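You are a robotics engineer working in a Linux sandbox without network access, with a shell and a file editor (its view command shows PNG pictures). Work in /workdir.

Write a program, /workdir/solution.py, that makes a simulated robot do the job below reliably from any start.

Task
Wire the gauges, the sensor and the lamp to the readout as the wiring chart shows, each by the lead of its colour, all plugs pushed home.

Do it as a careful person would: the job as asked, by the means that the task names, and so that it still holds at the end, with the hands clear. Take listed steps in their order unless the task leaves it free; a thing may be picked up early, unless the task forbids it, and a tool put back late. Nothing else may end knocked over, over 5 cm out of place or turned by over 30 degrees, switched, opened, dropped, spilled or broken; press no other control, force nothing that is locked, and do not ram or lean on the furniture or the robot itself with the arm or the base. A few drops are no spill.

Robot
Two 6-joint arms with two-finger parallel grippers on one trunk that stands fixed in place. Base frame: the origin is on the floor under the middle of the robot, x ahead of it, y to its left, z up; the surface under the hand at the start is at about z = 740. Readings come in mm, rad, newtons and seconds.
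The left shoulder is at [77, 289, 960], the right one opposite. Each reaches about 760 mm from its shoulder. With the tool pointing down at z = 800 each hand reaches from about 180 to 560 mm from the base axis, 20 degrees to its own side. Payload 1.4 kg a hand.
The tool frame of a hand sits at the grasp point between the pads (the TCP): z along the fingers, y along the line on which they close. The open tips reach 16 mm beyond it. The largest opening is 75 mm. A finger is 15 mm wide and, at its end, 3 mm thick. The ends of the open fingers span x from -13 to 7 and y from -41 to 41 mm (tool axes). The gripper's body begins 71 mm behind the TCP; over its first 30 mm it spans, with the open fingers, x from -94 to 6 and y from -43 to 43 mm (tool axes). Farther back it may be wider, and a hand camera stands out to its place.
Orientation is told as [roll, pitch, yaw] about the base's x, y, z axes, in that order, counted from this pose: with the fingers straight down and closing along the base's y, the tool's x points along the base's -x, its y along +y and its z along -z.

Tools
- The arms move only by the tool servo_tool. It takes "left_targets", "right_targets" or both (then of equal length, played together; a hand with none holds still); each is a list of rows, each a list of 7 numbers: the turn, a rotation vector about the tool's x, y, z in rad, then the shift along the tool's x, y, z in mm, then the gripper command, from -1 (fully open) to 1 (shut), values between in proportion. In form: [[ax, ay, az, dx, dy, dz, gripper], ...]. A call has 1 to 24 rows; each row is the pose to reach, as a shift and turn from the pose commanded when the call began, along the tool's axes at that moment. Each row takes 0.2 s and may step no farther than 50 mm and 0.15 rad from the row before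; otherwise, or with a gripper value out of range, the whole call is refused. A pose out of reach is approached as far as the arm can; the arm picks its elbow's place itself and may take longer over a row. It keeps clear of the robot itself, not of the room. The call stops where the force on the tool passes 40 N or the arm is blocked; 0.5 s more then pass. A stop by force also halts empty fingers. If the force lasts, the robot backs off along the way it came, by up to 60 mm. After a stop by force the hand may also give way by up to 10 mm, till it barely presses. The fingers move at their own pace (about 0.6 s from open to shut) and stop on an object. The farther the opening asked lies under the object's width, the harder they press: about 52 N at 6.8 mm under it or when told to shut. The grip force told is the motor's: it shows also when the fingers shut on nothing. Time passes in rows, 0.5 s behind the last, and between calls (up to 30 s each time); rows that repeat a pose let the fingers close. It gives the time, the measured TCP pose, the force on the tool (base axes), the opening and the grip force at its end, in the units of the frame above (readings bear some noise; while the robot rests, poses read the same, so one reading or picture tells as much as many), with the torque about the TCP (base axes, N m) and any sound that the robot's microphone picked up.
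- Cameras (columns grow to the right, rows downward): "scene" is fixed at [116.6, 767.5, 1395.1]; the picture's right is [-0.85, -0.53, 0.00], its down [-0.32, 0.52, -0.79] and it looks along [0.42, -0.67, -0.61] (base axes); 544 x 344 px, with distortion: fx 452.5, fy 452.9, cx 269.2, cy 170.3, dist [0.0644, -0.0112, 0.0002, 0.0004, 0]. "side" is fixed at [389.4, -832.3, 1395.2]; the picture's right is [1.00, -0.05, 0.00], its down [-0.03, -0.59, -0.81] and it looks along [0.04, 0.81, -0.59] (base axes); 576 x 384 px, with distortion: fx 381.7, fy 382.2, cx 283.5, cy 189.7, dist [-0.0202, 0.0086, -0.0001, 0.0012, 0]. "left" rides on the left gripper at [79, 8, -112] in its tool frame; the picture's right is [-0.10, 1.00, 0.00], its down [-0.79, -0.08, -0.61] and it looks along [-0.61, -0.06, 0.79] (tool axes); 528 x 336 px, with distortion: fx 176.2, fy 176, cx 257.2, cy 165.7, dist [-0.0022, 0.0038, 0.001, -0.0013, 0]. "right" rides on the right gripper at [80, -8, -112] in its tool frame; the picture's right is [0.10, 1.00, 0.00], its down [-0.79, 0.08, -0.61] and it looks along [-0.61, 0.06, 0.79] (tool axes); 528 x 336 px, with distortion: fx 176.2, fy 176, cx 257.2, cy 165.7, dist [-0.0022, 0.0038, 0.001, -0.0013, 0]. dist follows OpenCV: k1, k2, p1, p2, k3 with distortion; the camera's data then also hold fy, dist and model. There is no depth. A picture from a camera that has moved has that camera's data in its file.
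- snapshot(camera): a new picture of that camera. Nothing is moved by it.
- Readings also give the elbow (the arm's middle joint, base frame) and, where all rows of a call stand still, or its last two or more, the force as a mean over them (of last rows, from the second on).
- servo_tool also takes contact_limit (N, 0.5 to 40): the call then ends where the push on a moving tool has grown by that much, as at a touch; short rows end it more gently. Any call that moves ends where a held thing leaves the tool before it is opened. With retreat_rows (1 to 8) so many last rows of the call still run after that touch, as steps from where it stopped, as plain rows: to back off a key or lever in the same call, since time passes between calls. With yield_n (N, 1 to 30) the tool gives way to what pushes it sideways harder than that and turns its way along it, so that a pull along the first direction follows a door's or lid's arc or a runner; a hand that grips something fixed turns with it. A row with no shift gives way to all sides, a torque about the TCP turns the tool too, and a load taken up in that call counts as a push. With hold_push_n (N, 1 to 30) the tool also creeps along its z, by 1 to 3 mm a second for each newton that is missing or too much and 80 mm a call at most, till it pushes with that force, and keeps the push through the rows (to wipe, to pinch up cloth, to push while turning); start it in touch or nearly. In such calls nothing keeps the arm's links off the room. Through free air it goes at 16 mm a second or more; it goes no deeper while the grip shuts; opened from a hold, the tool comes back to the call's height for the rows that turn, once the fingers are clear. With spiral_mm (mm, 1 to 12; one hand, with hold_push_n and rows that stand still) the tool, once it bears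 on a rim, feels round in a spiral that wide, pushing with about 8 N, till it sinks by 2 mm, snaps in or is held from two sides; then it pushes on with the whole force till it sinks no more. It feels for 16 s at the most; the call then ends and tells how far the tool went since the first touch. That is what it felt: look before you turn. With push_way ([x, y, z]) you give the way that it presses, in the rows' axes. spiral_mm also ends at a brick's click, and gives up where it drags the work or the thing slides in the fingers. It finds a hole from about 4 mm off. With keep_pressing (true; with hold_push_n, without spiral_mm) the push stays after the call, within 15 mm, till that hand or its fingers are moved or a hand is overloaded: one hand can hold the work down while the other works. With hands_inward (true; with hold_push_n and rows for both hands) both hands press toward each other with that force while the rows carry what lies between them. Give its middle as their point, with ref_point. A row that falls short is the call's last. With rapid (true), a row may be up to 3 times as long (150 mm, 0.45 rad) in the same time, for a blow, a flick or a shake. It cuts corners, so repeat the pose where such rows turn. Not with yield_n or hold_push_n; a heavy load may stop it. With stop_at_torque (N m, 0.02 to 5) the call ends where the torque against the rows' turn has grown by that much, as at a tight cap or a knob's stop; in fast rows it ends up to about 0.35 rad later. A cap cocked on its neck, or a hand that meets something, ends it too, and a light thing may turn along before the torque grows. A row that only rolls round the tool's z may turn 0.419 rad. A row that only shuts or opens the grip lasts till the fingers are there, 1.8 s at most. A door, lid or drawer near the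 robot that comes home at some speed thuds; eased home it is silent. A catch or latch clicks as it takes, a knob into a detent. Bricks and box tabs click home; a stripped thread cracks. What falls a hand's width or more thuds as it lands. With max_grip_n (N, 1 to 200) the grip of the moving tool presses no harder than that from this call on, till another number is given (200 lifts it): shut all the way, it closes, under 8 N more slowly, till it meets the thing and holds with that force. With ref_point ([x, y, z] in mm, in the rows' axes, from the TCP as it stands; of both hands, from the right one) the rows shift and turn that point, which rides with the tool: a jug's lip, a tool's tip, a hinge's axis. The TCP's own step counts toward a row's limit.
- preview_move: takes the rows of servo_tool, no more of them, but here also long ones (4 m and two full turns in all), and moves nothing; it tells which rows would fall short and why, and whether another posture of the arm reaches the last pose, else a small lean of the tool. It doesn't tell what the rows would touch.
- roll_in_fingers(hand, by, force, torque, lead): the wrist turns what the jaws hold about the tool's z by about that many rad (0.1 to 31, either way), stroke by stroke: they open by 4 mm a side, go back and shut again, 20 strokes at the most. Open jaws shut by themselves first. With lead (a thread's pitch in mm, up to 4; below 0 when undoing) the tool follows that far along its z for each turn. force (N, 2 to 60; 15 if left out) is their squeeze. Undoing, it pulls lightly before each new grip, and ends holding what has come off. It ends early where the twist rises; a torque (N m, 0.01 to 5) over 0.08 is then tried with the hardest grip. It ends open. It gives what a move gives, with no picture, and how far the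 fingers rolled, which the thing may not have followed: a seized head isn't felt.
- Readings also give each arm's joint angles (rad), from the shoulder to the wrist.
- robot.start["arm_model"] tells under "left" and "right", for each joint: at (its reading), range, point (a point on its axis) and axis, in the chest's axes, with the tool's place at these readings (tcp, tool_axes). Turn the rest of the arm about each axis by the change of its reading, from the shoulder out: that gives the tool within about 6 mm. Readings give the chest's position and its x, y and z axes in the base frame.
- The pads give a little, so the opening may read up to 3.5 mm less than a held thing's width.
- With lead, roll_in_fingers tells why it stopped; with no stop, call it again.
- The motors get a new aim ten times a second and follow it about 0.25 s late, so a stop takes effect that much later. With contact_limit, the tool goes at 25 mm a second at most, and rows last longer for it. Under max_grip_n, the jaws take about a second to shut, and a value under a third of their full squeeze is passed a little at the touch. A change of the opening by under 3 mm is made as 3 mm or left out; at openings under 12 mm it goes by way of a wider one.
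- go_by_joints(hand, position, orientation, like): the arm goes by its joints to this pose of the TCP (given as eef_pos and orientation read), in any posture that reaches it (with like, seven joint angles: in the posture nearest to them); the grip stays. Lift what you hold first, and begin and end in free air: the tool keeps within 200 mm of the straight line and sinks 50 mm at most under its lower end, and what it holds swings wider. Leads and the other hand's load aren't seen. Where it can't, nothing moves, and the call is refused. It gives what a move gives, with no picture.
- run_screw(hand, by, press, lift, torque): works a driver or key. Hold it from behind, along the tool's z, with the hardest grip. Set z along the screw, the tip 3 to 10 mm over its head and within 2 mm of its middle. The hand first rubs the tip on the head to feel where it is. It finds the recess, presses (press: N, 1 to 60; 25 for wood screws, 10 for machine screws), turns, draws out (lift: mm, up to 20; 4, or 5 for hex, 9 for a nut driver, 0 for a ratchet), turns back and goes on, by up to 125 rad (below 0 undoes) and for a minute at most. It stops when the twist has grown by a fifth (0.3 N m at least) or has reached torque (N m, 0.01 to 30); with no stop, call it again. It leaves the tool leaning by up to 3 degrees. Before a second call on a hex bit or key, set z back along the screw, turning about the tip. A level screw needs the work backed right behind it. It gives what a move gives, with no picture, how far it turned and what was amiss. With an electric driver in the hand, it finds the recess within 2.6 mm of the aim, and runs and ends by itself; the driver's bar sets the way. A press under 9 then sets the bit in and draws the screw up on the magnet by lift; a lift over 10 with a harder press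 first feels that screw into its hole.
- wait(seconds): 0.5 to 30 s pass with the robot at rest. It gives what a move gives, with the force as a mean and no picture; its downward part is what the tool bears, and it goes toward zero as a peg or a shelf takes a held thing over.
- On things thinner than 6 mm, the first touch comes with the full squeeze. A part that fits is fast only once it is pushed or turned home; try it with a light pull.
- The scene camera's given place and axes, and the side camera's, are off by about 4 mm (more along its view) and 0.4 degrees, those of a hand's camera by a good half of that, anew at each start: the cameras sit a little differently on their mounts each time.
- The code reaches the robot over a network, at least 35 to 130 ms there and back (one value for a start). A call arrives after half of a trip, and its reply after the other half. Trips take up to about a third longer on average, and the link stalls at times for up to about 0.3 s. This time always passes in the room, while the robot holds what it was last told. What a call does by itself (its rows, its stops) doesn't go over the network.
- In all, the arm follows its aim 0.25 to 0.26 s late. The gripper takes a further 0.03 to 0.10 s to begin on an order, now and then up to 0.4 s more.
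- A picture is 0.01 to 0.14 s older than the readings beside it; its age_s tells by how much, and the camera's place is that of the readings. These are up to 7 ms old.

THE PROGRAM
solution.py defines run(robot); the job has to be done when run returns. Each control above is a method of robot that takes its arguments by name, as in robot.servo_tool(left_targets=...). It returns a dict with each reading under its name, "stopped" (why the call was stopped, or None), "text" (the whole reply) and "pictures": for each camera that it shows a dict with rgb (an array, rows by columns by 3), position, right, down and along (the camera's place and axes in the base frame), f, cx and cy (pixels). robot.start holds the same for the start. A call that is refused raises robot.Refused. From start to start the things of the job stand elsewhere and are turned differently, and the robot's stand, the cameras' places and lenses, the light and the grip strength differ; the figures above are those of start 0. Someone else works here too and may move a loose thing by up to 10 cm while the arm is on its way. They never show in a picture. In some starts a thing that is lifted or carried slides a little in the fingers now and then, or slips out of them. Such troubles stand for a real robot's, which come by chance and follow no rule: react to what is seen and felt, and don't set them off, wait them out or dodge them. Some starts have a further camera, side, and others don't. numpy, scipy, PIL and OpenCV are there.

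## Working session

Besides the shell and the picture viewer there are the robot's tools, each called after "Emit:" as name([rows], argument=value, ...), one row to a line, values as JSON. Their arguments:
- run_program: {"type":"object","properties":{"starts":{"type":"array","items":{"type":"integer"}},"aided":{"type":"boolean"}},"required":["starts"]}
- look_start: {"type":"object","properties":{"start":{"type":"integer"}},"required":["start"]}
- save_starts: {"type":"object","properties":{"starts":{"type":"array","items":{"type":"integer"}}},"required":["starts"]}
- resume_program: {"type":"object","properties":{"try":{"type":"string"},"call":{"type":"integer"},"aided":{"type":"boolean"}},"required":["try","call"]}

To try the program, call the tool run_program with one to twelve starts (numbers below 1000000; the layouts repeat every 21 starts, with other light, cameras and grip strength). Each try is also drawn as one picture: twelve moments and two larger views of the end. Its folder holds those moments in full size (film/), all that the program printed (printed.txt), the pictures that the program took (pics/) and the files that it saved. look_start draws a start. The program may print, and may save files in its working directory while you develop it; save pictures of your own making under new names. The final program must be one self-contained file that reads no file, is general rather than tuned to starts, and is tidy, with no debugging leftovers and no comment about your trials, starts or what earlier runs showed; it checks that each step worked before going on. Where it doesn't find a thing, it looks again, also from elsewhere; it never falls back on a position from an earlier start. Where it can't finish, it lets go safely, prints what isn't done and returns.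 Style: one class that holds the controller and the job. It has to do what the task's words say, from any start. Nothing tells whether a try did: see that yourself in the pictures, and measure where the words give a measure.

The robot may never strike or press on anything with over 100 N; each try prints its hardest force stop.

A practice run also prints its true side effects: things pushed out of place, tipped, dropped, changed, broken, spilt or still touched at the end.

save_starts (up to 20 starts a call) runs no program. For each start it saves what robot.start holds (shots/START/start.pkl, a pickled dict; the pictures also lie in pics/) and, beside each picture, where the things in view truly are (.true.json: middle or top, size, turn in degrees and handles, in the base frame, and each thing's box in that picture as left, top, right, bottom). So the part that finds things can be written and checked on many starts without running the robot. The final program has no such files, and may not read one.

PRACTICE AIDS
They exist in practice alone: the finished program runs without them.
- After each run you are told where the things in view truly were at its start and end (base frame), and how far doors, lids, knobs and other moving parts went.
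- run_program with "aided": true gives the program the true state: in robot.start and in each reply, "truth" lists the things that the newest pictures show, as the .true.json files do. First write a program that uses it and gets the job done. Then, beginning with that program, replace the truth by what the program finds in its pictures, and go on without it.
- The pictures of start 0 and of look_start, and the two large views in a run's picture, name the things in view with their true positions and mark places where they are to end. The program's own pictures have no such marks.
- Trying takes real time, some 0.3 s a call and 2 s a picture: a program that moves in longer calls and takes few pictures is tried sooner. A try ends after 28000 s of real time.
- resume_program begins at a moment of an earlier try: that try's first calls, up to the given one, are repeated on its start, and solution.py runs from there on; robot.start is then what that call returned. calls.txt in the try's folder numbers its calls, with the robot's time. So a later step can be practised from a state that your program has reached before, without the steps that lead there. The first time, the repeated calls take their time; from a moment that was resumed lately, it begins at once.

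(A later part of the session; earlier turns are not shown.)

```bash
cd /workdir; ls; wc -l src/*; cat build.sh; cat src/00_head.py
```

```text
Cs.pkl
O.pkl
__pycache__
ba.py
build.sh
cam.py
dev.py
fitrig.py
handfit.py
harness.py
heldset.pkl
kin.py
lg.py
lg.sh
lg2.py
maps.py
o1.txt
o2.txt
pics
replay.py
rig.pkl
runs
sheet.py
shots
show.py
solution.py
src
src_025
src_027
src_029
start0
t1.py
t10.py
t11.py
t12.py
t13.py
t14.py
t15.py
t16.py
t17.py
t18.py
t19.py
t2.py
t20.py
t21.py
t22.py
t23.py
t24.py
t3.py
t30.py
t31.py
t32.py
t33.py
t34.py
t35.py
t36.py
t37.py
t38.py
t39.py
t4.py
t40.py
t41.py
t42.py
t43.py
t44.py
t45.py
t46.py
t47.py
t5.py
t6.py
t7.out
t7.py
t8.py
t9.py
util.py
v
wiring.py
  338 src/00_head.py
  284 src/10_vision.py
  253 src/20_plugs.py
  618 src/30_job.py
    4 src/40_run.py
 1497 total
#!/bin/sh
cd /workdir; cat src/*.py > wiring.py
"""Wire the gauges, the sensor and the lamp to the readout.

All planning is done in the bench frame: its origin is on the table under the middle of the
readout, x points at the instruments and z up.  Lengths are in mm, poses are 4 x 4 matrices.
A plug's frame sits in the middle of its body, with z along the pin and y across the fingers.
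"""
from contextlib import suppress
from dataclasses import dataclass, replace
from itertools import islice, product

import cv2
import numpy as np
from scipy.spatial.transform import Rotation

HANDS = ("left", "right")
SIDE = {"left": 1, "right": -1}
JOINTS = [0, 1, 3, 4, 5, 6]                     # the readings carry one dummy joint
STIFFNESS = np.array([330e3, 400e3, 300e3, 16e3, 15e3, 15e3])      # N mm / rad
TABLE_HEIGHT = 740.0
FULL_OPENING = 75.0

# Housings as x0, x1, y0, y1, height.
HOUSINGS = {
    "readout": (-52, 52, -110, 110, 41),
    "height gauge": (165, 275, 155, 255, 64),
    "micrometer": (165, 255, 15, 125, 64),
    "ring gauge": (165, 255, -95, -15, 64),
    "sensor": (165, 235, -180, -120, 64),
    "lamp": (165, 235, -265, -205, 64),
}
HOUSING_ROUNDING = 3.0
DISPLAY = (-42, -14, -22, 98)
# What stands on the housings, and the room that the chart takes.
FITTINGS = ((205, 268, 175, 235, 200), (205, 245, -15, 118, 112), (200, 252, -82, -28, 86),
            (202, 226, -176, -124, 110), (190, 236, -258, -212, 184))
CHART_ROOM = (310, 600, -215, 345, 330)
TABLE = (-105, 595, -600, 600)
SHELF = (-200, 162, -440, 440, 800, 875)        # the robot's own, in the base frame

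DEVICE_SOCKETS = {name: (165, (box[2] + box[3]) / 2, 34)
                  for name, box in HOUSINGS.items() if name != "readout"}
READOUT_SOCKETS = {name: (30, y, 41)
                   for name, y in zip(("1", "2", "3", "TRIG", "OUT"), (80, 40, 0, -40, -80))}
SOCKETS = {**DEVICE_SOCKETS, **READOUT_SOCKETS}
WIDE_SOCKETS = ("sensor", "lamp", "TRIG", "OUT")

# The wiring chart, in an order that leaves each hand room beside the plugs that are already in.
WIRING = {"left": (("red", "micrometer", "3"), ("yellow", "height gauge", "2")),
          "right": (("blue", "ring gauge", "1"), ("black", "sensor", "TRIG"), ("orange", "lamp", "OUT"))}

HUES = {"red": 2, "orange": 24.5, "yellow": 48, "blue": 221, "green": 135}
PIN_LENGTH = {"yellow": 14, "red": 14, "blue": 14, "black": 10, "orange": 10}
PLUG_HALF = np.array([8.0, 8.0, 16.0])
PLUG_ROUNDING = 3.0
PLUG_WIDTHS = (12.5, 22)                        # between the fingers, flat or on edge
SLEEVE_RADIUS = 5.0
FINGERTIPS = np.array([(5.5, 0, 16), (-6, 0, 16)])      # the corners of the fingers' ends
GRIP_POINT = np.array([-3.0, 0.0, 9.0])         # the middle of the pads' hold on a plug
LEAD_RADIUS = 2.5
HOVER = 65
ROOM_TO_PLUG = 2
THINNEST = 1.5                                  # fingers closer than this hold nothing
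PUSHES = (10, 14, 18, 22, 26, 30)
WIGGLE = 3
BESIDE = (0, 9)
LANE = 70                                       # plugs are carried this side of the instruments
OUTSIDE = 360                                   # and this far out past the ends of their row
LEAD_SPAN = 280
REST = np.array([100, 330])                     # the open table beside the instruments
ATTEMPTS = 6
FACE_DEPTH = 2                                  # how deep a pin seems to be that bears on a housing
SEARCH = ((0, 0), (3, 0), (-3, 0), (1.5, 2.6), (-1.5, -2.6), (-1.5, 2.6), (1.5, -2.6), (6, 0), (-6, 0))
GRASP_OPENING = 30
RELEASE_OPENING = 25
# Ways to take a lying plug, as the tool's tilt and its turn from the pin's heading.
FOR_DEVICE = [(40, 0), (35, 0)]
FOR_READOUT = [(47, 0), (44, 0)]
FROM_BEHIND = [(tilt, 0) for tilt in (25, 15, 5)]
FROM_AHEAD = [(tilt, 180) for tilt in (15, 30, 0, 40, -15)]
CABLE_WAYS = [(tilt, yaw) for yaw in (0, 180, 25, -25, 155, -155, 50, -50, 130, -130)
              for tilt in (20, 30, 8)]
# Where the left hand looks over the table from: x, y, z, heading, tilt.
VIEWPOINTS = ((70, 300, 150, -10, 0), (200, 370, 150, -10, 10), (-30, 250, 150, -40, -15),
              (60, 120, 200, -20, 10), (130, 430, 150, 30, 0), (260, 380, 170, -30, 35))
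REGISTER_TRIES = 5
MAP_STEP = 2.5
MAP_SHAPE = (481, 281)
# Stretches of an open finger's outline as its camera sees it.
FINGER_EDGES = np.array([[(-21.2, 37.5, -3.7), (-7.5, 37.5, 12.9)],
                         [(-5, 37.5, 15.3), (3, 37.5, 16)], [(5, 41.2, 14), (5, 44.9, -6)]])


class Trouble(Exception):
    """A step did not work out; the job may try it again."""


# ---------------------------------------------------------------- geometry

def pose(rotation=np.eye(3), position=(0, 0, 0)):
    result = np.eye(4)
    result[:3, :3], result[:3, 3] = rotation, position
    return result


def shift(x, y=None, z=None):
    return pose(position=x if y is None else (x, y, z))


def turn(vector):
    return pose(cv2.Rodrigues(np.asarray(vector, float))[0])


def screw(twist):
    """The pose for a shift (mm) and a rotation vector (rad), given as six numbers."""
    return shift(twist[:3]) @ turn(twist[3:])


def twist_of(frame):
    return np.r_[frame[:3, 3], cv2.Rodrigues(frame[:3, :3])[0].ravel()]


def inverse(frame):
    return pose(frame[:3, :3].T, -frame[:3, :3].T @ frame[:3, 3])


def carry(frame, points):
    return np.asarray(points, float) @ frame[:3, :3].T + frame[:3, 3]


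def unit(vectors):
    return vectors / (np.linalg.norm(vectors, axis=-1, keepdims=True) + 1e-12)


def nearest_rotation(matrix):
    u, _, vt = np.linalg.svd(np.asarray(matrix, float))
    return u @ vt


def tool_pose(position, heading=0.0, tilt=0.0):
    """Fingers down, then leaning forward by tilt, the whole turned to heading (degrees)."""
    return (shift(position) @ turn([0, 0, np.radians(heading)])
            @ turn([0, np.radians(180 - tilt), 0]))


def lying_plug(x, y, heading):
    return tool_pose((x, y, PLUG_HALF[0]), heading, 90)


def heading_of(frame):
    return np.degrees(np.arctan2(-frame[0, 1], frame[1, 1]))


def unrolled(plug):
    """The plug turned about its pin till its sides are upright."""
    return tool_pose(plug[:3, 3], bearing(plug[:2, 2]), np.degrees(np.arccos(-plug[2, 2])))


def bearing(way):
    return np.degrees(np.arctan2(way[1], way[0]))


def wrap(degrees):
    return (degrees + 180) % 360 - 180


def sizes(millimetres, degrees):
    """Six numbers to scale a twist by, from one or three lengths and one or three angles."""
    return np.r_[np.ones(3) * millimetres, np.radians(np.ones(3) * degrees)]


def nudge(frame, twist):
    """The frame shifted, and turned about its own origin, in the outer axes."""
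    return pose(turn(twist[3:])[:3, :3] @ frame[:3, :3], frame[:3, 3] + twist[:3])


def difference(frame, other):
    """The nudge that takes `other` to `frame`."""
    return np.r_[frame[:3, 3] - other[:3, 3], twist_of(frame @ inverse(other))[3:]]


def between(start, end, millimetres, radians):
    """Poses on the straight way to `end`, no farther apart than this."""
    way = difference(end, start)
    count = int(max(np.linalg.norm(way[:3]) / millimetres, np.linalg.norm(way[3:]) / radians)) + 1
    return [nudge(start, way * k / count) for k in range(1, count + 1)]


def pin_angle(held):
    """How far (degrees) a held plug's pin is turned from the fingers toward the camera."""
    return np.degrees(np.arctan2(held[0, 2], held[2, 2]))


def pin_tip(colour):
    return shift(0, 0, PLUG_HALF[2] + PIN_LENGTH[colour])


def bend_of(plug, others):
    """How far to a plug's left these other parts of its lead lie, in sum."""
    return sum(carry(inverse(plug), other[:3, 3])[1] for other in others)


def squared(held):
    """A plug's pose in the tool frame once the fingers have centred and aligned it."""
    return shift(held[0, 3], 0, held[2, 3]) @ turn([0, np.radians(pin_angle(held)), 0])


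def box_limits(boxes, floor=0):
    """Lower and upper corners of boxes that stand on the table, or at this height."""
    boxes = np.array(list(boxes), float)
    return np.c_[boxes[:, [0, 2]], np.full(len(boxes), floor)], boxes[:, [1, 3, 4]]


def box_distance(points, low, high):
    """From each point to the nearest box; below zero inside one."""
    gap = np.maximum(low - points[..., None, :], points[..., None, :] - high)
    return (np.linalg.norm(np.maximum(gap, 0), axis=-1) + np.minimum(gap.max(-1), 0)).min(-1)


def hidden(points, eye, low, high):
    """Which points lie behind or inside one of the boxes, seen from the eye."""
    way = (eye - points)[..., None, :] + 1e-9
    a, b = (low - points[..., None, :]) / way, (high - points[..., None, :]) / way
    enter, leave = np.minimum(a, b).max(-1), np.maximum(a, b).min(-1)
    return ((leave > np.maximum(enter, 0)) & (enter < 1)).any(-1)


def box_outline(centre, half, rounding, eye, spacing):
    """Points and directions on the edges that the eye sees of a rounded box.

    The third result tells which of them are on its silhouette.
    """
    points, ways, outer = [], [], []
    for axis in range(3):
        a, b = (axis + 1) % 3, (axis + 2) % 3
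        reach = half[axis] - rounding - 0.5
        steps = np.linspace(-reach, reach, max(3, int(2 * reach / spacing)))
        for sign_a, sign_b in ((1, 1), (1, -1), (-1, 1), (-1, -1)):
            out = np.zeros(3)
            out[a], out[b] = sign_a, sign_b
            core = centre + out * (half - rounding)
            facing = (eye - core) * out
            seen = int(facing[a] > rounding) + int(facing[b] > rounding)
            if not seen:
                continue
            way = np.eye(3)[axis]
            normal = unit(out if seen == 2 else np.cross(way, eye - core))
            normal = normal * np.sign(normal @ out)
            points += [core + rounding * normal + s * way for s in steps]
            ways += [way] * len(steps)
            outer += [seen == 1] * len(steps)
    return np.array(points), np.array(ways), np.array(outer)


def hand_spheres(opening):
    """Spheres (x, y, z, radius) that wrap the gripper and its camera, in the tool frame."""
    gap = opening / 2
    finger = [(2, 1.5, 13, 3.5), (-4, 1.5, 13, 3.5), (1, 3, 2, 6), (-12, 3, 1, 6), (-3, 6, -16, 10),
              (-23, 5, -16, 9), (-8, 10, -42, 15), (-42, 9, -38, 13), (-66, 8, -50, 10),
              (-87, 6, -58, 8)]
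    fingers = [(x, side * (gap + y), z, r) for x, y, z, r in finger for side in (1, -1)]
    body = [(x, y, -76, 16) for x in (-10, -44, -78) for y in (-30, 0, 30)]
    body += [(-44, 0, z, 33) for z in (-105, -140, -175)]
    camera = [(x, 0, -120, 8) for x in (5, 25, 45, 62)] + [(86, 0, -120, 21)]
    return np.array(fingers + body + camera, float)


def hand_hulls(opening):
    """The corners of the two fingers and of their rail, in the tool frame."""
    finger = np.array([(7, 0, 16), (7, 4, 16), (-7, 0, 16), (-7, 4, 16), (6, 0, -62), (6, 28, -55),
                       (6, 28, -86), (-90, 0, -58), (-90, 22, -58)]) + (0, opening / 2, 0)
    return finger, finger * (1, -1, 1), np.array(list(product((6, -90), (46, -46), (-57, -100))))


@dataclass
class Chain:
    """An arm's joints, as axes in space at the angles `rest`."""

    rest: np.ndarray
    limits: np.ndarray
    points: np.ndarray
    axes: np.ndarray
    tool: np.ndarray

    @classmethod
    def of(cls, model, chest):
        rest, limits, points, axes = (np.array(model[key], float)[JOINTS]
                                      for key in ("at", "range", "point", "axis"))
        tool = pose(nearest_rotation(np.transpose(model["tool_axes"])), model["tcp"])
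        return cls(rest, limits, carry(chest, points), unit(axes) @ chest[:3, :3].T, chest @ tool)

    def links(self, angles):
        """The tool's pose, and each joint's point and axis."""
        frame, points, axes = np.eye(4), [], []
        for point, axis, angle in zip(self.points, self.axes, angles - self.rest):
            points.append(frame[:3, :3] @ point + frame[:3, 3])
            axes.append(frame[:3, :3] @ axis)
            rotation = cv2.Rodrigues(axis * angle)[0]
            frame = frame @ pose(rotation, point - rotation @ point)
        return frame @ self.tool, np.array(points), np.array(axes)

    def jacobian(self, angles):
        tool, points, axes = self.links(angles)
        return tool, np.vstack([np.cross(axes, tool[:3, 3] - points).T, axes.T])

    def solve(self, goal, seed=None):
        """Joint angles for a tool pose, or None if the arm cannot take it."""
        if seed is None:
            offset = goal[:3, 3] - self.points[0]
            azimuth = np.arctan2(offset[1], offset[0])
            roll = (np.radians(heading_of(goal)) - azimuth + np.pi) % (2 * np.pi) - np.pi
            seed = np.array([azimuth * self.axes[0, 2], 0.7, 1.5, 0.5, np.pi / 2,
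                             -np.clip(roll, -1.6, 1.6) * self.axes[0, 2]])
        weights = np.array([1, 1, 1, 200, 200, 200.0])
        angles = seed
        for _ in range(25):
            tool, jacobian = self.jacobian(angles)
            error = weights * difference(goal, tool)
            if np.abs(error).max() < 0.05:
                return angles
            jacobian = jacobian * weights[:, None]
            step = np.linalg.solve(jacobian.T @ jacobian + 25 * np.eye(6), jacobian.T @ error)
            angles = np.clip(angles + step * min(1, 0.5 / np.abs(step).max()), *self.limits.T)
        return None

    def slack(self, angles):
        """How far (degrees) the nearest joint is from its stop."""
        return np.degrees(np.minimum(angles - self.limits[:, 0], self.limits[:, 1] - angles).min())

    def spheres(self, angles, opening):
        """Spheres round the hand, then the wrist and the forearm."""
        tool, points, axes = self.links(angles)
        hand = hand_spheres(opening)
        hand[:, :3] = carry(tool, hand[:, :3])
        arm = [(*(points[4] + 25 * axes[4]), 38), (*(points[3] + points[4]) / 2, 38)]
        arm += [(*(points[3] + s * (points[2] - points[3])), 42) for s in np.linspace(0, 1, 6)]
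        return np.vstack([hand, arm])
```

```bash
cd /workdir; cat src/30_job.py
```

```text
# ---------------------------------------------------------------- the robot and its job

class Wiring:
    """The controller and the job.

    The arms' readings are some millimetres and degrees off.  Every picture of the bench from a
    hand's camera gives a fix on that error, and all goals are true poses in the bench frame.
    """

    def __init__(self, robot):
        self.robot, self.reading = robot, robot.start
        start, pictures = robot.start, robot.start["pictures"]
        self.fixed_cameras = [name for name in pictures if name not in HANDS]
        self.to_bench = inverse(locate_bench([View.of(pictures[c]) for c in self.fixed_cameras]))
        chest = self.to_bench @ pose(np.transpose(start["chest axes"]), start["chest position"])
        self.chain = {hand: Chain.of(start["arm_model"][hand], chest) for hand in HANDS}
        self.aim = {hand: self.read(hand) for hand in HANDS}
        self.opening = dict.fromkeys(HANDS, FULL_OPENING)
        self.fixes = {hand: [] for hand in HANDS}
        self.error_model = dict.fromkeys(HANDS)
        self.mounting = {hand: find_mounting([self.in_tool_frame(hand, pictures[hand])])
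                         for hand in HANDS}
        self.held = dict.fromkeys(HANDS)        # the plug's pose in the tool frame
        self.seated = {}                        # socket: colour
        self.maps = {}                          # colour: where on the table it was seen
        self.colour = None                      # of the lead in work
        self.tether = None                      # where that lead leaves its seated plug
        self.heard = set()

    # ------------------------------------------------------------ where the hands are

    def read(self, hand):
        rotation = Rotation.from_euler("xyz", self.reading[f"{hand}_orientation"]).as_matrix()
        return self.to_bench @ pose(rotation * (-1, 1, -1), self.reading[f"{hand}_eef_pos"])

    def angles(self, hand):
        return np.array(self.reading[f"{hand}_joint angles"])[JOINTS]

    def width(self, hand):
        return self.reading[f"{hand}_gripper_width"]

    def error_causes(self, hand, angles):
        """How offsets of the joints, the tool and the bench move the tool, each scaled to its size."""
        tool, jacobian = self.chain[hand].jacobian(angles)
        bench = np.eye(6)
        bench[:3, 3:] = np.cross(np.eye(3), tool[:3, 3]).T
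        return np.hstack([jacobian * np.radians([0.5, 0.5, 0.7, 2, 2, 2]),
                          np.kron(np.eye(2), tool[:3, :3]) * sizes(3, 1.5),
                          bench * sizes((10, 10, 2), (0.2, 0.2, 1.5))])

    @staticmethod
    def error_link(first, second):
        """The covariance between the errors in two postures, each given as (angles, causes)."""
        apart = np.sum((first[0] - second[0]) ** 2)
        local = np.exp(-apart / 0.8) + 0.2 * np.exp(-apart / 0.03)
        return first[1] @ second[1].T + local * spread(1.5, 0.5)

    def add_fix(self, hand, error, covariance):
        angles, fixes = self.angles(hand), self.fixes[hand]
        for fix in fixes:
            fix[2] += spread(0.4, 0.1) * np.exp(-np.sum((fix[0][0] - angles) ** 2))
        fixes.append([(angles, self.error_causes(hand, angles)), error, covariance])
        del fixes[:-50]
        links = np.block([[self.error_link(a[0], b[0]) + a[2] * (a is b) for b in fixes]
                          for a in fixes])
        self.error_model[hand] = np.linalg.inv(links)

    def error(self, hand, angles):
        """The nudge from the read pose to the true one in a posture, and its covariance."""
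        posture, fixes = (angles, self.error_causes(hand, angles)), self.fixes[hand]
        covariance = self.error_link(posture, posture)
        if not fixes:
            return np.zeros(6), covariance
        links = np.hstack([self.error_link(posture, fix[0]) for fix in fixes])
        gain = links @ self.error_model[hand]
        return gain @ np.concatenate([fix[1] for fix in fixes]), covariance - gain @ links.T

    def where(self, hand):
        return nudge(self.read(hand), self.error(hand, self.angles(hand))[0])

    def posture_for(self, hand, goal):
        """The pose to be read and the joint angles that truly put the tool at the goal, or None."""
        chain = self.chain[hand]
        angles = chain.solve(goal)
        for _ in range(2):
            if angles is None:
                return None
            read = nudge(goal, -self.error(hand, angles)[0])
            angles = chain.solve(read, angles)
        return None if angles is None else (read, angles)

    def spheres(self, hand):
        spheres = self.chain[hand].spheres(self.angles(hand), self.width(hand))
        spheres[:, :3] = carry(self.where(hand) @ inverse(self.read(hand)), spheres[:, :3])
        return spheres

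    # ------------------------------------------------------------ looking

    def in_tool_frame(self, hand, picture):
        return View.of(picture).moved(inverse(self.read(hand)) @ self.to_bench)

    def look(self, hand):
        """A view from the hand's camera, set right by the bench wherever that shows."""
        return self.place(hand, self.robot.snapshot(camera=hand)["pictures"][hand])

    def place(self, hand, picture):
        tool = self.where(hand)
        view = self.in_tool_frame(hand, picture).moved(tool @ shift(self.mounting[hand]))
        for other in HANDS:
            view.block(self.spheres(other))
        for corners in hand_hulls(self.width(hand)):
            view.cover(carry(tool, corners))
        if self.held[hand] is not None:
            view.block([(*carry(tool @ self.held[hand], (0, 0, z)), 13) for z in (-30, -15, 0, 15)])
        doubt = self.error(hand, self.angles(hand))[1] + spread(1.5, 0.5)
        correction, covariance, backing = register(view, tool[:3, 3], doubt)
        if backing >= 15:
            self.add_fix(hand, difference(correction @ tool, self.read(hand)), 2 * covariance)
            view = view.moved(self.where(hand) @ inverse(tool))
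        view.block([(*carry(socket_frame(name), (0, 0, z)), 11) for name in self.seated for z in (-9, -23)])
        return view

    # ------------------------------------------------------------ moving

    def servo(self, hand, poses, pressing=False, **options):
        """Play poses, as they are to be read; tells whether all were played.

        In free air the poses count from where the tool is, so its lag does not add up.
        """
        for first in range(0, len(poses), 24):
            rows = [twist_of(inverse(self.aim[hand]) @ goal)[[3, 4, 5, 0, 1, 2]].tolist()
                    + [1 - 2 * self.opening[hand] / FULL_OPENING] for goal in poses[first:first + 24]]
            self.reading = self.robot.servo_tool(**{f"{hand}_targets": rows}, **options)
            text = self.reading["text"]
            self.heard.update(sound for sound in ("snap", "pop") if sound in text.partition("heard")[2])
            halted = self.reading["stopped"] or "out of reach" in text
            self.aim[hand] = self.read(hand) if halted else poses[first + len(rows) - 1]
            if self.held[hand] is not None and self.width(hand) < THINNEST:
                self.held[hand] = None
                raise Trouble(f"the {self.colour} lead has slipped out")
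            if halted:
                return False
        if not pressing:
            self.aim[hand] = self.read(hand)
        return True

    def glide(self, hand, *goals, step=20, **options):
        """Move straight through true poses."""
        poses = [self.aim[hand]]
        for goal in goals:
            posture = self.posture_for(hand, goal)
            if posture is None:
                raise Trouble(f"the {hand} hand cannot reach its goal")
            poses += between(poses[-1], posture[0], step, 0.1)
        return self.servo(hand, poses[1:], **options)

    def grip(self, hand, opening, force=200):
        self.opening[hand] = opening
        self.servo(hand, [self.aim[hand]] * 2, pressing=True, max_grip_n=force)

    def obstacles(self):
        boxes = [*HOUSINGS.values(), *FITTINGS, CHART_ROOM]
        for name, (length, half) in product(self.seated, ((32, 8), (46, 3))):
            x, y, z = SOCKETS[name]
            boxes.append((x - length, x, y - half, y + half, z + half) if name in DEVICE_SOCKETS
                         else (x - half, x + half, y - half, y + half, z + length))
        low, high = box_limits(boxes)
        shelf = carry(self.to_bench, np.reshape(SHELF, (3, 2)).T)
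        return np.vstack([low, shelf[0]]), np.vstack([high, shelf[1]])

    def clearance(self, hand, angles, opening, held=None):
        """How far the arm in this posture, with what it holds, keeps off everything that stands."""
        chain = self.chain[hand]
        read = chain.links(angles)[0]
        tool = nudge(read, self.error(hand, angles)[0])
        spheres = chain.spheres(angles, opening)
        spheres[:, :3] = carry(tool @ inverse(read), spheres[:, :3])
        over_table = (spheres[:, 2] - spheres[:, 3])[spheres[:, 3] > 7].min()
        if held is not None:
            plug = carry(tool @ held, [(0, 0, -9), (0, 0, 9), (0, 0, 26)])
            spheres = np.vstack([spheres, np.c_[plug, (9, 9, 3)]])
        return min(over_table, (box_distance(spheres[:, :3], *self.obstacles()) - spheres[:, 3]).min())

    def room(self, hand, goals, opening):
        """The least clearance (mm) or joint slack (degrees) at these poses; -1 if out of reach."""
        least = np.inf
        for goal in goals:
            posture = self.posture_for(hand, goal)
            if posture is None:
                return -1
            least = min(least, self.chain[hand].slack(posture[1]),
                        self.clearance(hand, posture[1], opening))
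            if least < 0:
                break
        return least

    def spare_lead(self, tool, held):
        """How much farther the tool could take a held lead from its seated end."""
        if self.tether is None:
            return np.inf
        tail = tool[:3, 3] - 40 * (tool @ held)[:3, 2]
        return LEAD_SPAN - np.linalg.norm(held[:3, 3]) - np.linalg.norm(tail - self.tether)

    def travel(self, hand, goal, via=()):
        """Rise, swing over by way of those poses `via` that are in reach, and come down to the goal."""
        chain, here, held = self.chain[hand], self.where(hand), self.held[hand]
        opening = self.opening[hand] if held is None else 16
        best = (-np.inf, None, None)
        for height, back in ((100, 0), (100, 40), (150, 0), (150, 60), (70, 30), (230, 0), (230, 60),
                             (250, 130)):
            raised = [shift(*back * unit(chain.points[0, :2] - p[:2, 3]), max(0, height - p[2, 3])) @ p
                      for p in (here, *via, goal)]
            stops = [self.posture_for(hand, p) for p in (*raised, goal)]
            if any(stops[k] is None for k in (0, -2, -1)):
                continue
            over = [stops[0][1]]
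            for _, angles in filter(None, stops[1:-1]):
                over += list(np.linspace(over[-1], angles,
                                         2 + int(np.abs(angles - over[-1]).max() / 0.1)))[1:]
            ends = [chain.solve(p, stop[1])
                    for stop, end in ((stops[0], self.read(hand)), (stops[-2], stops[-1][0]))
                    for p in between(stop[0], end, 20, 1)[:-1]]
            if any(angles is None for angles in ends):
                continue
            way = [chain.links(angles)[0] for angles in over]
            room = min([self.clearance(hand, angles, opening, held) - 15 for angles in over]
                       + [self.clearance(hand, angles, opening) for angles in ends])
            if held is not None and self.tether is not None:
                spare = [self.spare_lead(p, held) for p in (self.read(hand), stops[-1][0], *way)]
                room = min(room, min(spare) - min(0, min(spare[:2]) - 15))
            if room > best[0]:
                best = (room, way, stops)
            if room > 0:
                break
        room, way, stops = best
        if room < -12:
            raise Trouble(f"the {hand} hand finds no free way")
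        poses = [self.aim[hand]]
        for waypoint in (stops[0][0], *way[1:-1], stops[-2][0], stops[-1][0]):
            poses += between(poses[-1], waypoint, 35, 0.14)
        if not self.servo(hand, poses[1:]):
            raise Trouble(f"the {hand} hand was stopped on its way")

    def bring(self, hand, goal):
        """Carry a lead to the goal, round the instruments so that it hooks on none of them."""
        here, side = self.where(hand), SIDE[hand]
        x, y = here[:2, 3]
        via = []
        if self.tether is not None:
            return self.travel(hand, goal)
        if x > DEVICE_SOCKETS["lamp"][0]:
            y = side * max(side * y, OUTSIDE)
            via.append(shift(0, y - here[1, 3], 0) @ here)
        if x > LANE:
            via.append(pose(goal[:3, :3], (LANE, y, 0)))
        if goal[0, 3] > LANE and abs(goal[1, 3]) < OUTSIDE - 50:
            via.append(pose(goal[:3, :3], (LANE, goal[1, 3], 0)))
        self.travel(hand, goal, via)

    def bear(self, hand, goal, point, forces):
        """Command a true pose, and as much more as the soft joints give to each push at the point."""
        posture = self.posture_for(hand, goal)
        if posture is None:
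            raise Trouble(f"the {hand} hand cannot reach its goal")
        chain, angles, poses = self.chain[hand], posture[1], [self.aim[hand]]
        for force in forces:
            torques = chain.jacobian(angles)[1].T @ np.r_[force, np.cross(point - goal[:3, 3], force)]
            poses += between(poses[-1], chain.links(angles + torques / STIFFNESS)[0], 20, 0.1)
        return self.servo(hand, poses[1:], pressing=True)

    # ------------------------------------------------------------ finding the leads

    def chart_table(self, view):
        """Enter what the view shows of the table into the maps of the leads."""
        grid, pixels, seen = table_map(view, LEAD_RADIUS, MAP_STEP)
        seen &= np.linalg.norm(grid - view.eye, axis=-1) < 3.2 * view.eye[2]
        for colour in PIN_LENGTH:
            marks = sample(likeness(view.rgb, colour).astype(np.float32), pixels) * seen
            if colour == "black":
                marks *= long_marks(marks > 0.3, 50 / MAP_STEP)
            self.maps[colour] = np.where(seen, marks, self.maps[colour])

    def gaps(self, unknown):
        """A map of the distance to the other leads; `unknown` tells whether unseen parts count."""
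        others = np.max([marks for colour, marks in self.maps.items() if colour != self.colour], 0)
        free = np.uint8(np.nan_to_num(others, nan=unknown) < 0.35)
        return MAP_STEP * cv2.distanceTransform(free, cv2.DIST_L2, 3)

    def survey(self, hand):
        """Look over the hand's side of the table; after each look, give the plugs found so far."""
        plugs = []
        self.maps = {name: np.full(MAP_SHAPE, np.nan, np.float32) for name in PIN_LENGTH}
< truncated lines 293-320 >
...shift(0, 0, HOVER) @ tool], GRASP_OPENING) > margin
                    and self.posture_for(hand, outward @ tool)):
                return way
        return None

    def pick(self, hand, plug, way):
        """Come down on a lying plug, looking again on the way, and lift it."""
        colour = self.colour
        self.opening[hand] = GRASP_OPENING
        self.travel(hand, shift(0, 0, HOVER) @ self.grasp_pose(plug, *way))
        view = self.look(hand)
        found = find_plugs(view, colour, plug[:2, 3], 26)
        if not found or found[0][1][:3, 2] @ plug[:3, 2] < 0.8:
            raise Trouble(f"the {colour} plug is not where it was")
        guesses = plug_guesses(view, found[0][1], self.error(hand, self.angles(hand))[1][2, 2])
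        for height in (30, 17, 0, None):
            for k, (plug, doubt, score) in enumerate(guesses):
                plug, doubt, share = fit_plug(view, colour, plug, doubt + spread(0.6, 1))
                guesses[k] = (plug, doubt, score + share)
            plug = unrolled(max(guesses, key=lambda guess: guess[2])[0])
            if height is None:
                break
            tool = self.grasp_pose(plug, *way)
            if self.room(hand, [tool], GRASP_OPENING) < -1:
                raise Trouble(f"there is no room round the {colour} plug")
            self.glide(hand, shift(0, 0, height) @ tool, step=10)
            view = self.look(hand)
        held = inverse(self.where(hand)) @ plug
        self.grip(hand, 0)
        if not self.holds_plug(hand):
            raise Trouble(f"the fingers missed the {colour} plug")
        self.held[hand] = squared(held)
        self.glide(hand, shift(0, 0, 45) @ tool)

    def holds_plug(self, hand):
        return PLUG_WIDTHS[0] < self.width(hand) < PLUG_WIDTHS[1]

    def pinch(self, hand, plug, spot, way):
        """Take a lead by its cable, at a spot that is given like a lying plug."""
        self.opening[hand] = GRASP_OPENING + 0.3 * abs(wrap(2 * way[1]) / 2)
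        self.travel(hand, shift(0, 0, HOVER) @ self.grasp_pose(spot, *way))
        for height in (25, 10):
            view = self.look(hand)
            tint = likeness(view.rgb, self.colour).astype(np.float32)
            score, spot = find_cable(lambda points: sample(tint, view.project(points)), spot, 16)
            if score < 0.3:
                raise Trouble(f"the {self.colour} lead is not where it was")
            tool = self.grasp_pose(spot, *way)
            self.glide(hand, shift(0, 0, height) @ tool, step=10)
        for height in range(4, -17, -3):
            self.glide(hand, shift(0, 0, height) @ tool, pressing=True)
            if self.where(hand)[2, 3] - tool[2, 3] > height + 2.2:
                break
        self.grip(hand, 0)
        if not THINNEST < self.width(hand) < 7:
            raise Trouble(f"the fingers missed the {self.colour} lead")
        ahead = lying_plug(*tool[:2, 3], heading_of(tool) - 180 * (abs(way[1]) > 90))
        self.held[hand] = squared(inverse(tool) @ ahead
                                  @ shift(0, 0, np.linalg.norm(plug[:2, 3] - spot[:2, 3])))
        self.glide(hand, shift(0, 0, 20) @ tool)

    def plan_rest(self, hand):
        """The tool's pose to lay the held plug in a free place, where it can be taken from behind."""
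        gaps, held, side = self.gaps(1), self.held[hand], SIDE[hand]
        now, shoulder = self.where(hand), self.chain[hand].points[0]
        flip = 180 * (pin_angle(held) > 45)
        slope = np.radians(0 if flip else max(0, pin_angle(held) + 42))
        laid = (shift(min(0, 5 - 30 * np.sin(slope)), 0, 0) @ turn([0, slope, 0])
                @ turn([0, 0, np.radians(flip)]) @ inverse(held))
        options = []
        for x, y, roll in product(range(-40, 141, 20), range(160, 461, 20), range(-90, 91, 15)):
            place = np.array([x, side * y])
            plug = lying_plug(*place, bearing(place - shoulder[:2]) + roll)
            tool = plug @ laid
            free = at_places(gaps, carry(plug, [(0, 0, z) for z in (-40, -20, 0, 20)]))
            ahead, bend = carry(plug, [(0, 0, 50), (0, 0, -150)])
            cost = (4 * max(0, 32 - free[1:].min()) + max(0, 15 - free[0])
                    + 0.3 * abs(wrap(heading_of(tool) - heading_of(now)))
                    + 0.15 * np.linalg.norm((x, y) - REST)
                    + 0.5 * max(0, abs(wrap(side * heading_of(plug) - 15)) - 20)
                    + 1.5 * max(0, 50 - box_distance(ahead, *box_limits(HOUSINGS.values())))
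                    + max(0, TABLE[0] + 20 - bend[0]) + 3 * max(0, 45 - self.spare_lead(tool, held)))
            if abs(wrap(roll + flip)) <= 105:
                options.append((cost, plug))
        for _, plug in sorted(options, key=lambda option: option[0])[:400]:
            tools = (self.grasp_pose(plug, 15 if flip else 40, 0), plug @ laid)
            if self.room(hand, [*tools, *(shift(0, 0, 90) @ tool for tool in tools)], 60) > 8:
                return plug @ laid
        raise Trouble(f"there is no place to lay the {self.colour} plug")

    def put_down(self, hand):
        tool = self.plan_rest(hand)
        self.bring(hand, shift(0, 0, 30) @ tool)
        self.look(hand)
        self.glide(hand, shift(0, 0, 1) @ tool, step=10)
        self.let_go(hand, GRASP_OPENING)
        self.glide(hand, shift(0, 0, 40) @ tool)

    def let_go(self, hand, opening):
        self.held[hand] = None
        self.grip(hand, opening)

    def options(self, hand, plugs):
        """What can be done with these plugs, the best first, as (ready, action, arguments).

        A lead keeps its bend.  It is first taken by the plug from which it bends outward, so that
        the other one comes to lie on the open table.
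        """
        gaps, marks = self.gaps(0), np.nan_to_num(self.maps[self.colour])
        fit = FOR_DEVICE if self.tether is None else FOR_READOUT
        leads = [(plug, trace_cable(marks, plug)) for plug in plugs]
        inward = [self.tether is None and SIDE[hand] * bend_of(plug, spots + plugs) < 0
                  for plug, spots in leads]
        for wrong in (False, True):
            chosen = [lead for lead, flag in zip(leads, inward) if flag == wrong]
            for ways, (plug, _) in product((fit, FROM_BEHIND, FROM_AHEAD), chosen):
                way = self.plan_grasp(hand, plug, ways)
                if way:
                    yield ways is fit and not wrong, self.pick, (plug, way)
            for margin, (plug, spots) in product((10, 2), chosen):
                for spot in spots:
                    way = (at_places(gaps, spot[:3, 3]) > 12
                           and self.plan_grasp(hand, spot, CABLE_WAYS, margin))
                    if way:
                        yield False, self.pinch, (plug, spot, way)
                        break

    def fetch(self, hand, skip):
        """Take a loose plug from behind, or else lay it better; tells which was done.

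        So many of the best options are skipped, since they have just failed.
        """
        plugs = []
        for plugs in self.survey(hand):
            best = next(self.options(hand, plugs), (False,))
            if best[0] or len(plugs) >= (2 if self.tether is None else 1):
                break
        options = list(islice(self.options(hand, plugs), skip + 1))
        if not options:
            raise Trouble(f"no {self.colour} plug is found within reach")
        ready, action, arguments = options[skip % len(options)]
        action(hand, *arguments)
        if not ready:
            self.put_down(hand)
        return ready

    # ------------------------------------------------------------ plugging in

    def check_held(self, hand):
        """Measure the plug's pose in the fingers anew; gives the line of sight to it."""
        view = self.look(hand).moved(inverse(self.where(hand)))
        if not self.holds_plug(hand):
            raise Trouble(f"the {self.colour} plug has slipped out")
        held, clear = find_held(view, self.colour, self.held[hand], self.width(hand))
        if clear > 2:
            self.held[hand] = held
        return unit((held[:3, 3] - view.eye) * (1, 0, 1))

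    def room_to_plug(self, hand, socket):
        tools = [socket @ shift(0, 0, z) @ inverse(self.held[hand]) for z in (-16, -55)]
        return np.clip(self.room(hand, tools, RELEASE_OPENING), -1, 10)

    def plan_socket(self, hand, name):
        """The socket's frame, turned about its axis and leant a little to give the arm room."""
        headings = np.arange(-195, 111, 5) if name in READOUT_SOCKETS else np.zeros(1)
        for lean in (0, 3, -3):
            frames = [turn([0, 0, np.radians(SIDE[hand] * heading)]) @ pose(socket_frame(name)[:3, :3])
                      for heading in headings]
            frames = [shift(SOCKETS[name]) @ frame @ turn([0, np.radians(lean), 0]) for frame in frames]
            rooms = np.array([self.room_to_plug(hand, frame) for frame in frames])
            rating = rooms + np.convolve(rooms, np.ones(5) / 5)[2:-2] - 9 * (headings < -90)
            if rooms.max() > ROOM_TO_PLUG:
                return frames[np.argmax(np.where(rooms > ROOM_TO_PLUG, rating, -np.inf))]
        raise Trouble(f"there is no room for the {hand} hand at socket {name}")

    def pin_goal(self, hand, socket, place):
        """The tool's pose that has the pin's tip at a place in the socket's frame."""
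        return socket @ shift(place) @ inverse(self.held[hand] @ pin_tip(self.colour))

    def pin_place(self, hand, socket):
        return (inverse(socket) @ self.where(hand) @ self.held[hand] @ pin_tip(self.colour))[:3, 3]

    def press(self, hand, socket, spot, force, wiggle=0):
        """Push the pin on at a spot, with a sideways force that goes round; gives its depth."""
        depth = max(self.pin_place(hand, socket)[2], -1) + 1.2 * np.sign(force + 0.1)
        around = np.linspace(0, 2 * np.pi, 6, endpoint=False) if wiggle else []
        forces = [(wiggle * np.cos(a), wiggle * np.sin(a), force) for a in around] + [(0, 0, force)]
        self.bear(hand, self.pin_goal(hand, socket, (*spot, depth)), socket[:3, 3],
                  np.array(forces) @ socket[:3, :3].T)
        return self.pin_place(hand, socket)[2]

    def probe(self, hand, socket, spot):
        """How deep the pin goes at this spot under a light push."""
        for depth in (-8, -4):
            self.glide(hand, self.pin_goal(hand, socket, (*spot, depth)))
        for force in (0, 2):
            depth = self.press(hand, socket, spot, force)
        for _ in range(8):
            before, depth = depth, self.press(hand, socket, spot, 4)
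            if depth < before + 0.7:
                break
        return self.press(hand, socket, spot, 6)

    def back_off(self, hand, socket, depth):
        """Take the push off the pin and draw it back to this depth."""
        place = (*self.pin_place(hand, socket)[:2], depth)
        self.bear(hand, self.pin_goal(hand, socket, place), socket[:3, 3], np.zeros((1, 3)))

    def line_up(self, hand, socket):
        """Bring the pin before the socket, and feel how far off the housing's face is."""
        self.bring(hand, self.pin_goal(hand, socket, (0, 0, -30)))
        self.check_held(hand)
        self.glide(hand, self.pin_goal(hand, socket, (0, 0, -14)))
        sight = self.check_held(hand)
        short = self.probe(hand, socket, BESIDE) - FACE_DEPTH
        self.back_off(hand, socket, short - 6)
        self.held[hand] = squared(shift(-short * sight / (sight @ self.held[hand][:3, 2]))
                                  @ self.held[hand])
        return short

    def push_home(self, hand, socket):
        """Push harder and harder while the pin goes in; tells whether it has snapped home."""
        spot = self.pin_place(hand, socket)[:2]
        self.heard.discard("snap")
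        for force in PUSHES:
            home = "snap" in self.heard
            depth = self.press(hand, socket, spot, force, WIGGLE)
            if home or self.reading["stopped"] or not FACE_DEPTH + 0.3 * force < depth < 27:
                break
        self.press(hand, socket, spot, 0)
        return "snap" in self.heard

    def insert(self, hand, name):
        """Feel for the socket with the held plug, push that home and let go."""
        socket = self.plan_socket(hand, name)
        self.line_up(hand, socket)
        if self.room_to_plug(hand, socket) < 0.5:
            self.glide(hand, self.pin_goal(hand, socket, (0, 0, -30)))
            socket = self.plan_socket(hand, name)
            self.line_up(hand, socket)
        for spot in SEARCH:
            if self.probe(hand, socket, spot) > FACE_DEPTH + 1.2 and self.push_home(hand, socket):
                break
            self.back_off(hand, socket, -6)
        else:
            self.glide(hand, self.pin_goal(hand, socket, (0, 0, -25)))
            raise Trouble(f"the {self.colour} pin did not find its socket")
        self.let_go(hand, RELEASE_OPENING)
        self.seated[name] = self.colour
        self.glide(hand, shift(0, 0, 15) @ self.where(hand) @ shift(0, 0, -30))

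    # ------------------------------------------------------------ the job

    def connect(self, hand, name):
        """Put a loose plug of the lead in work into the socket; tells whether that worked."""
        failures = 0
        for _ in range(ATTEMPTS):
            try:
                if self.fetch(hand, failures):
                    self.insert(hand, name)
                    return True
                failures = 0
            except Trouble as trouble:
                print(f"Trying again: {trouble}.")
                failures = 0 if self.held[hand] is not None else failures + 1
                self.recover(hand)
        return False

    def recover(self, hand):
        """Lay down whatever the hand still holds, and lift the hand clear."""
        with suppress(Trouble):
            if self.held[hand] is not None:
                self.put_down(hand)
        if self.opening[hand] == 0:
            self.let_go(hand, GRASP_OPENING)

    def park(self, hand):
        self.opening[hand] = GRASP_OPENING
        for _ in range(3):
            with suppress(Trouble):
                return self.travel(hand, tool_pose((-60, SIDE[hand] * 420, 200), SIDE[hand] * 10))
            with suppress(Trouble):
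                self.glide(hand, shift(0, 0, 30) @ self.where(hand))

    def wire_lead(self, hand, colour, device, channel):
        self.colour, self.tether = colour, None
        if device in self.seated or self.connect(hand, device):
            self.tether = np.subtract(DEVICE_SOCKETS[device], (44, 0, 0))
            if channel not in self.seated:
                self.connect(hand, channel)

    def wire(self):
        for hand in HANDS:
            self.look(hand)
            self.park(hand)
        for hand in HANDS:
            for lead in WIRING[hand]:
                self.wire_lead(hand, *lead)
            self.park(hand)
```

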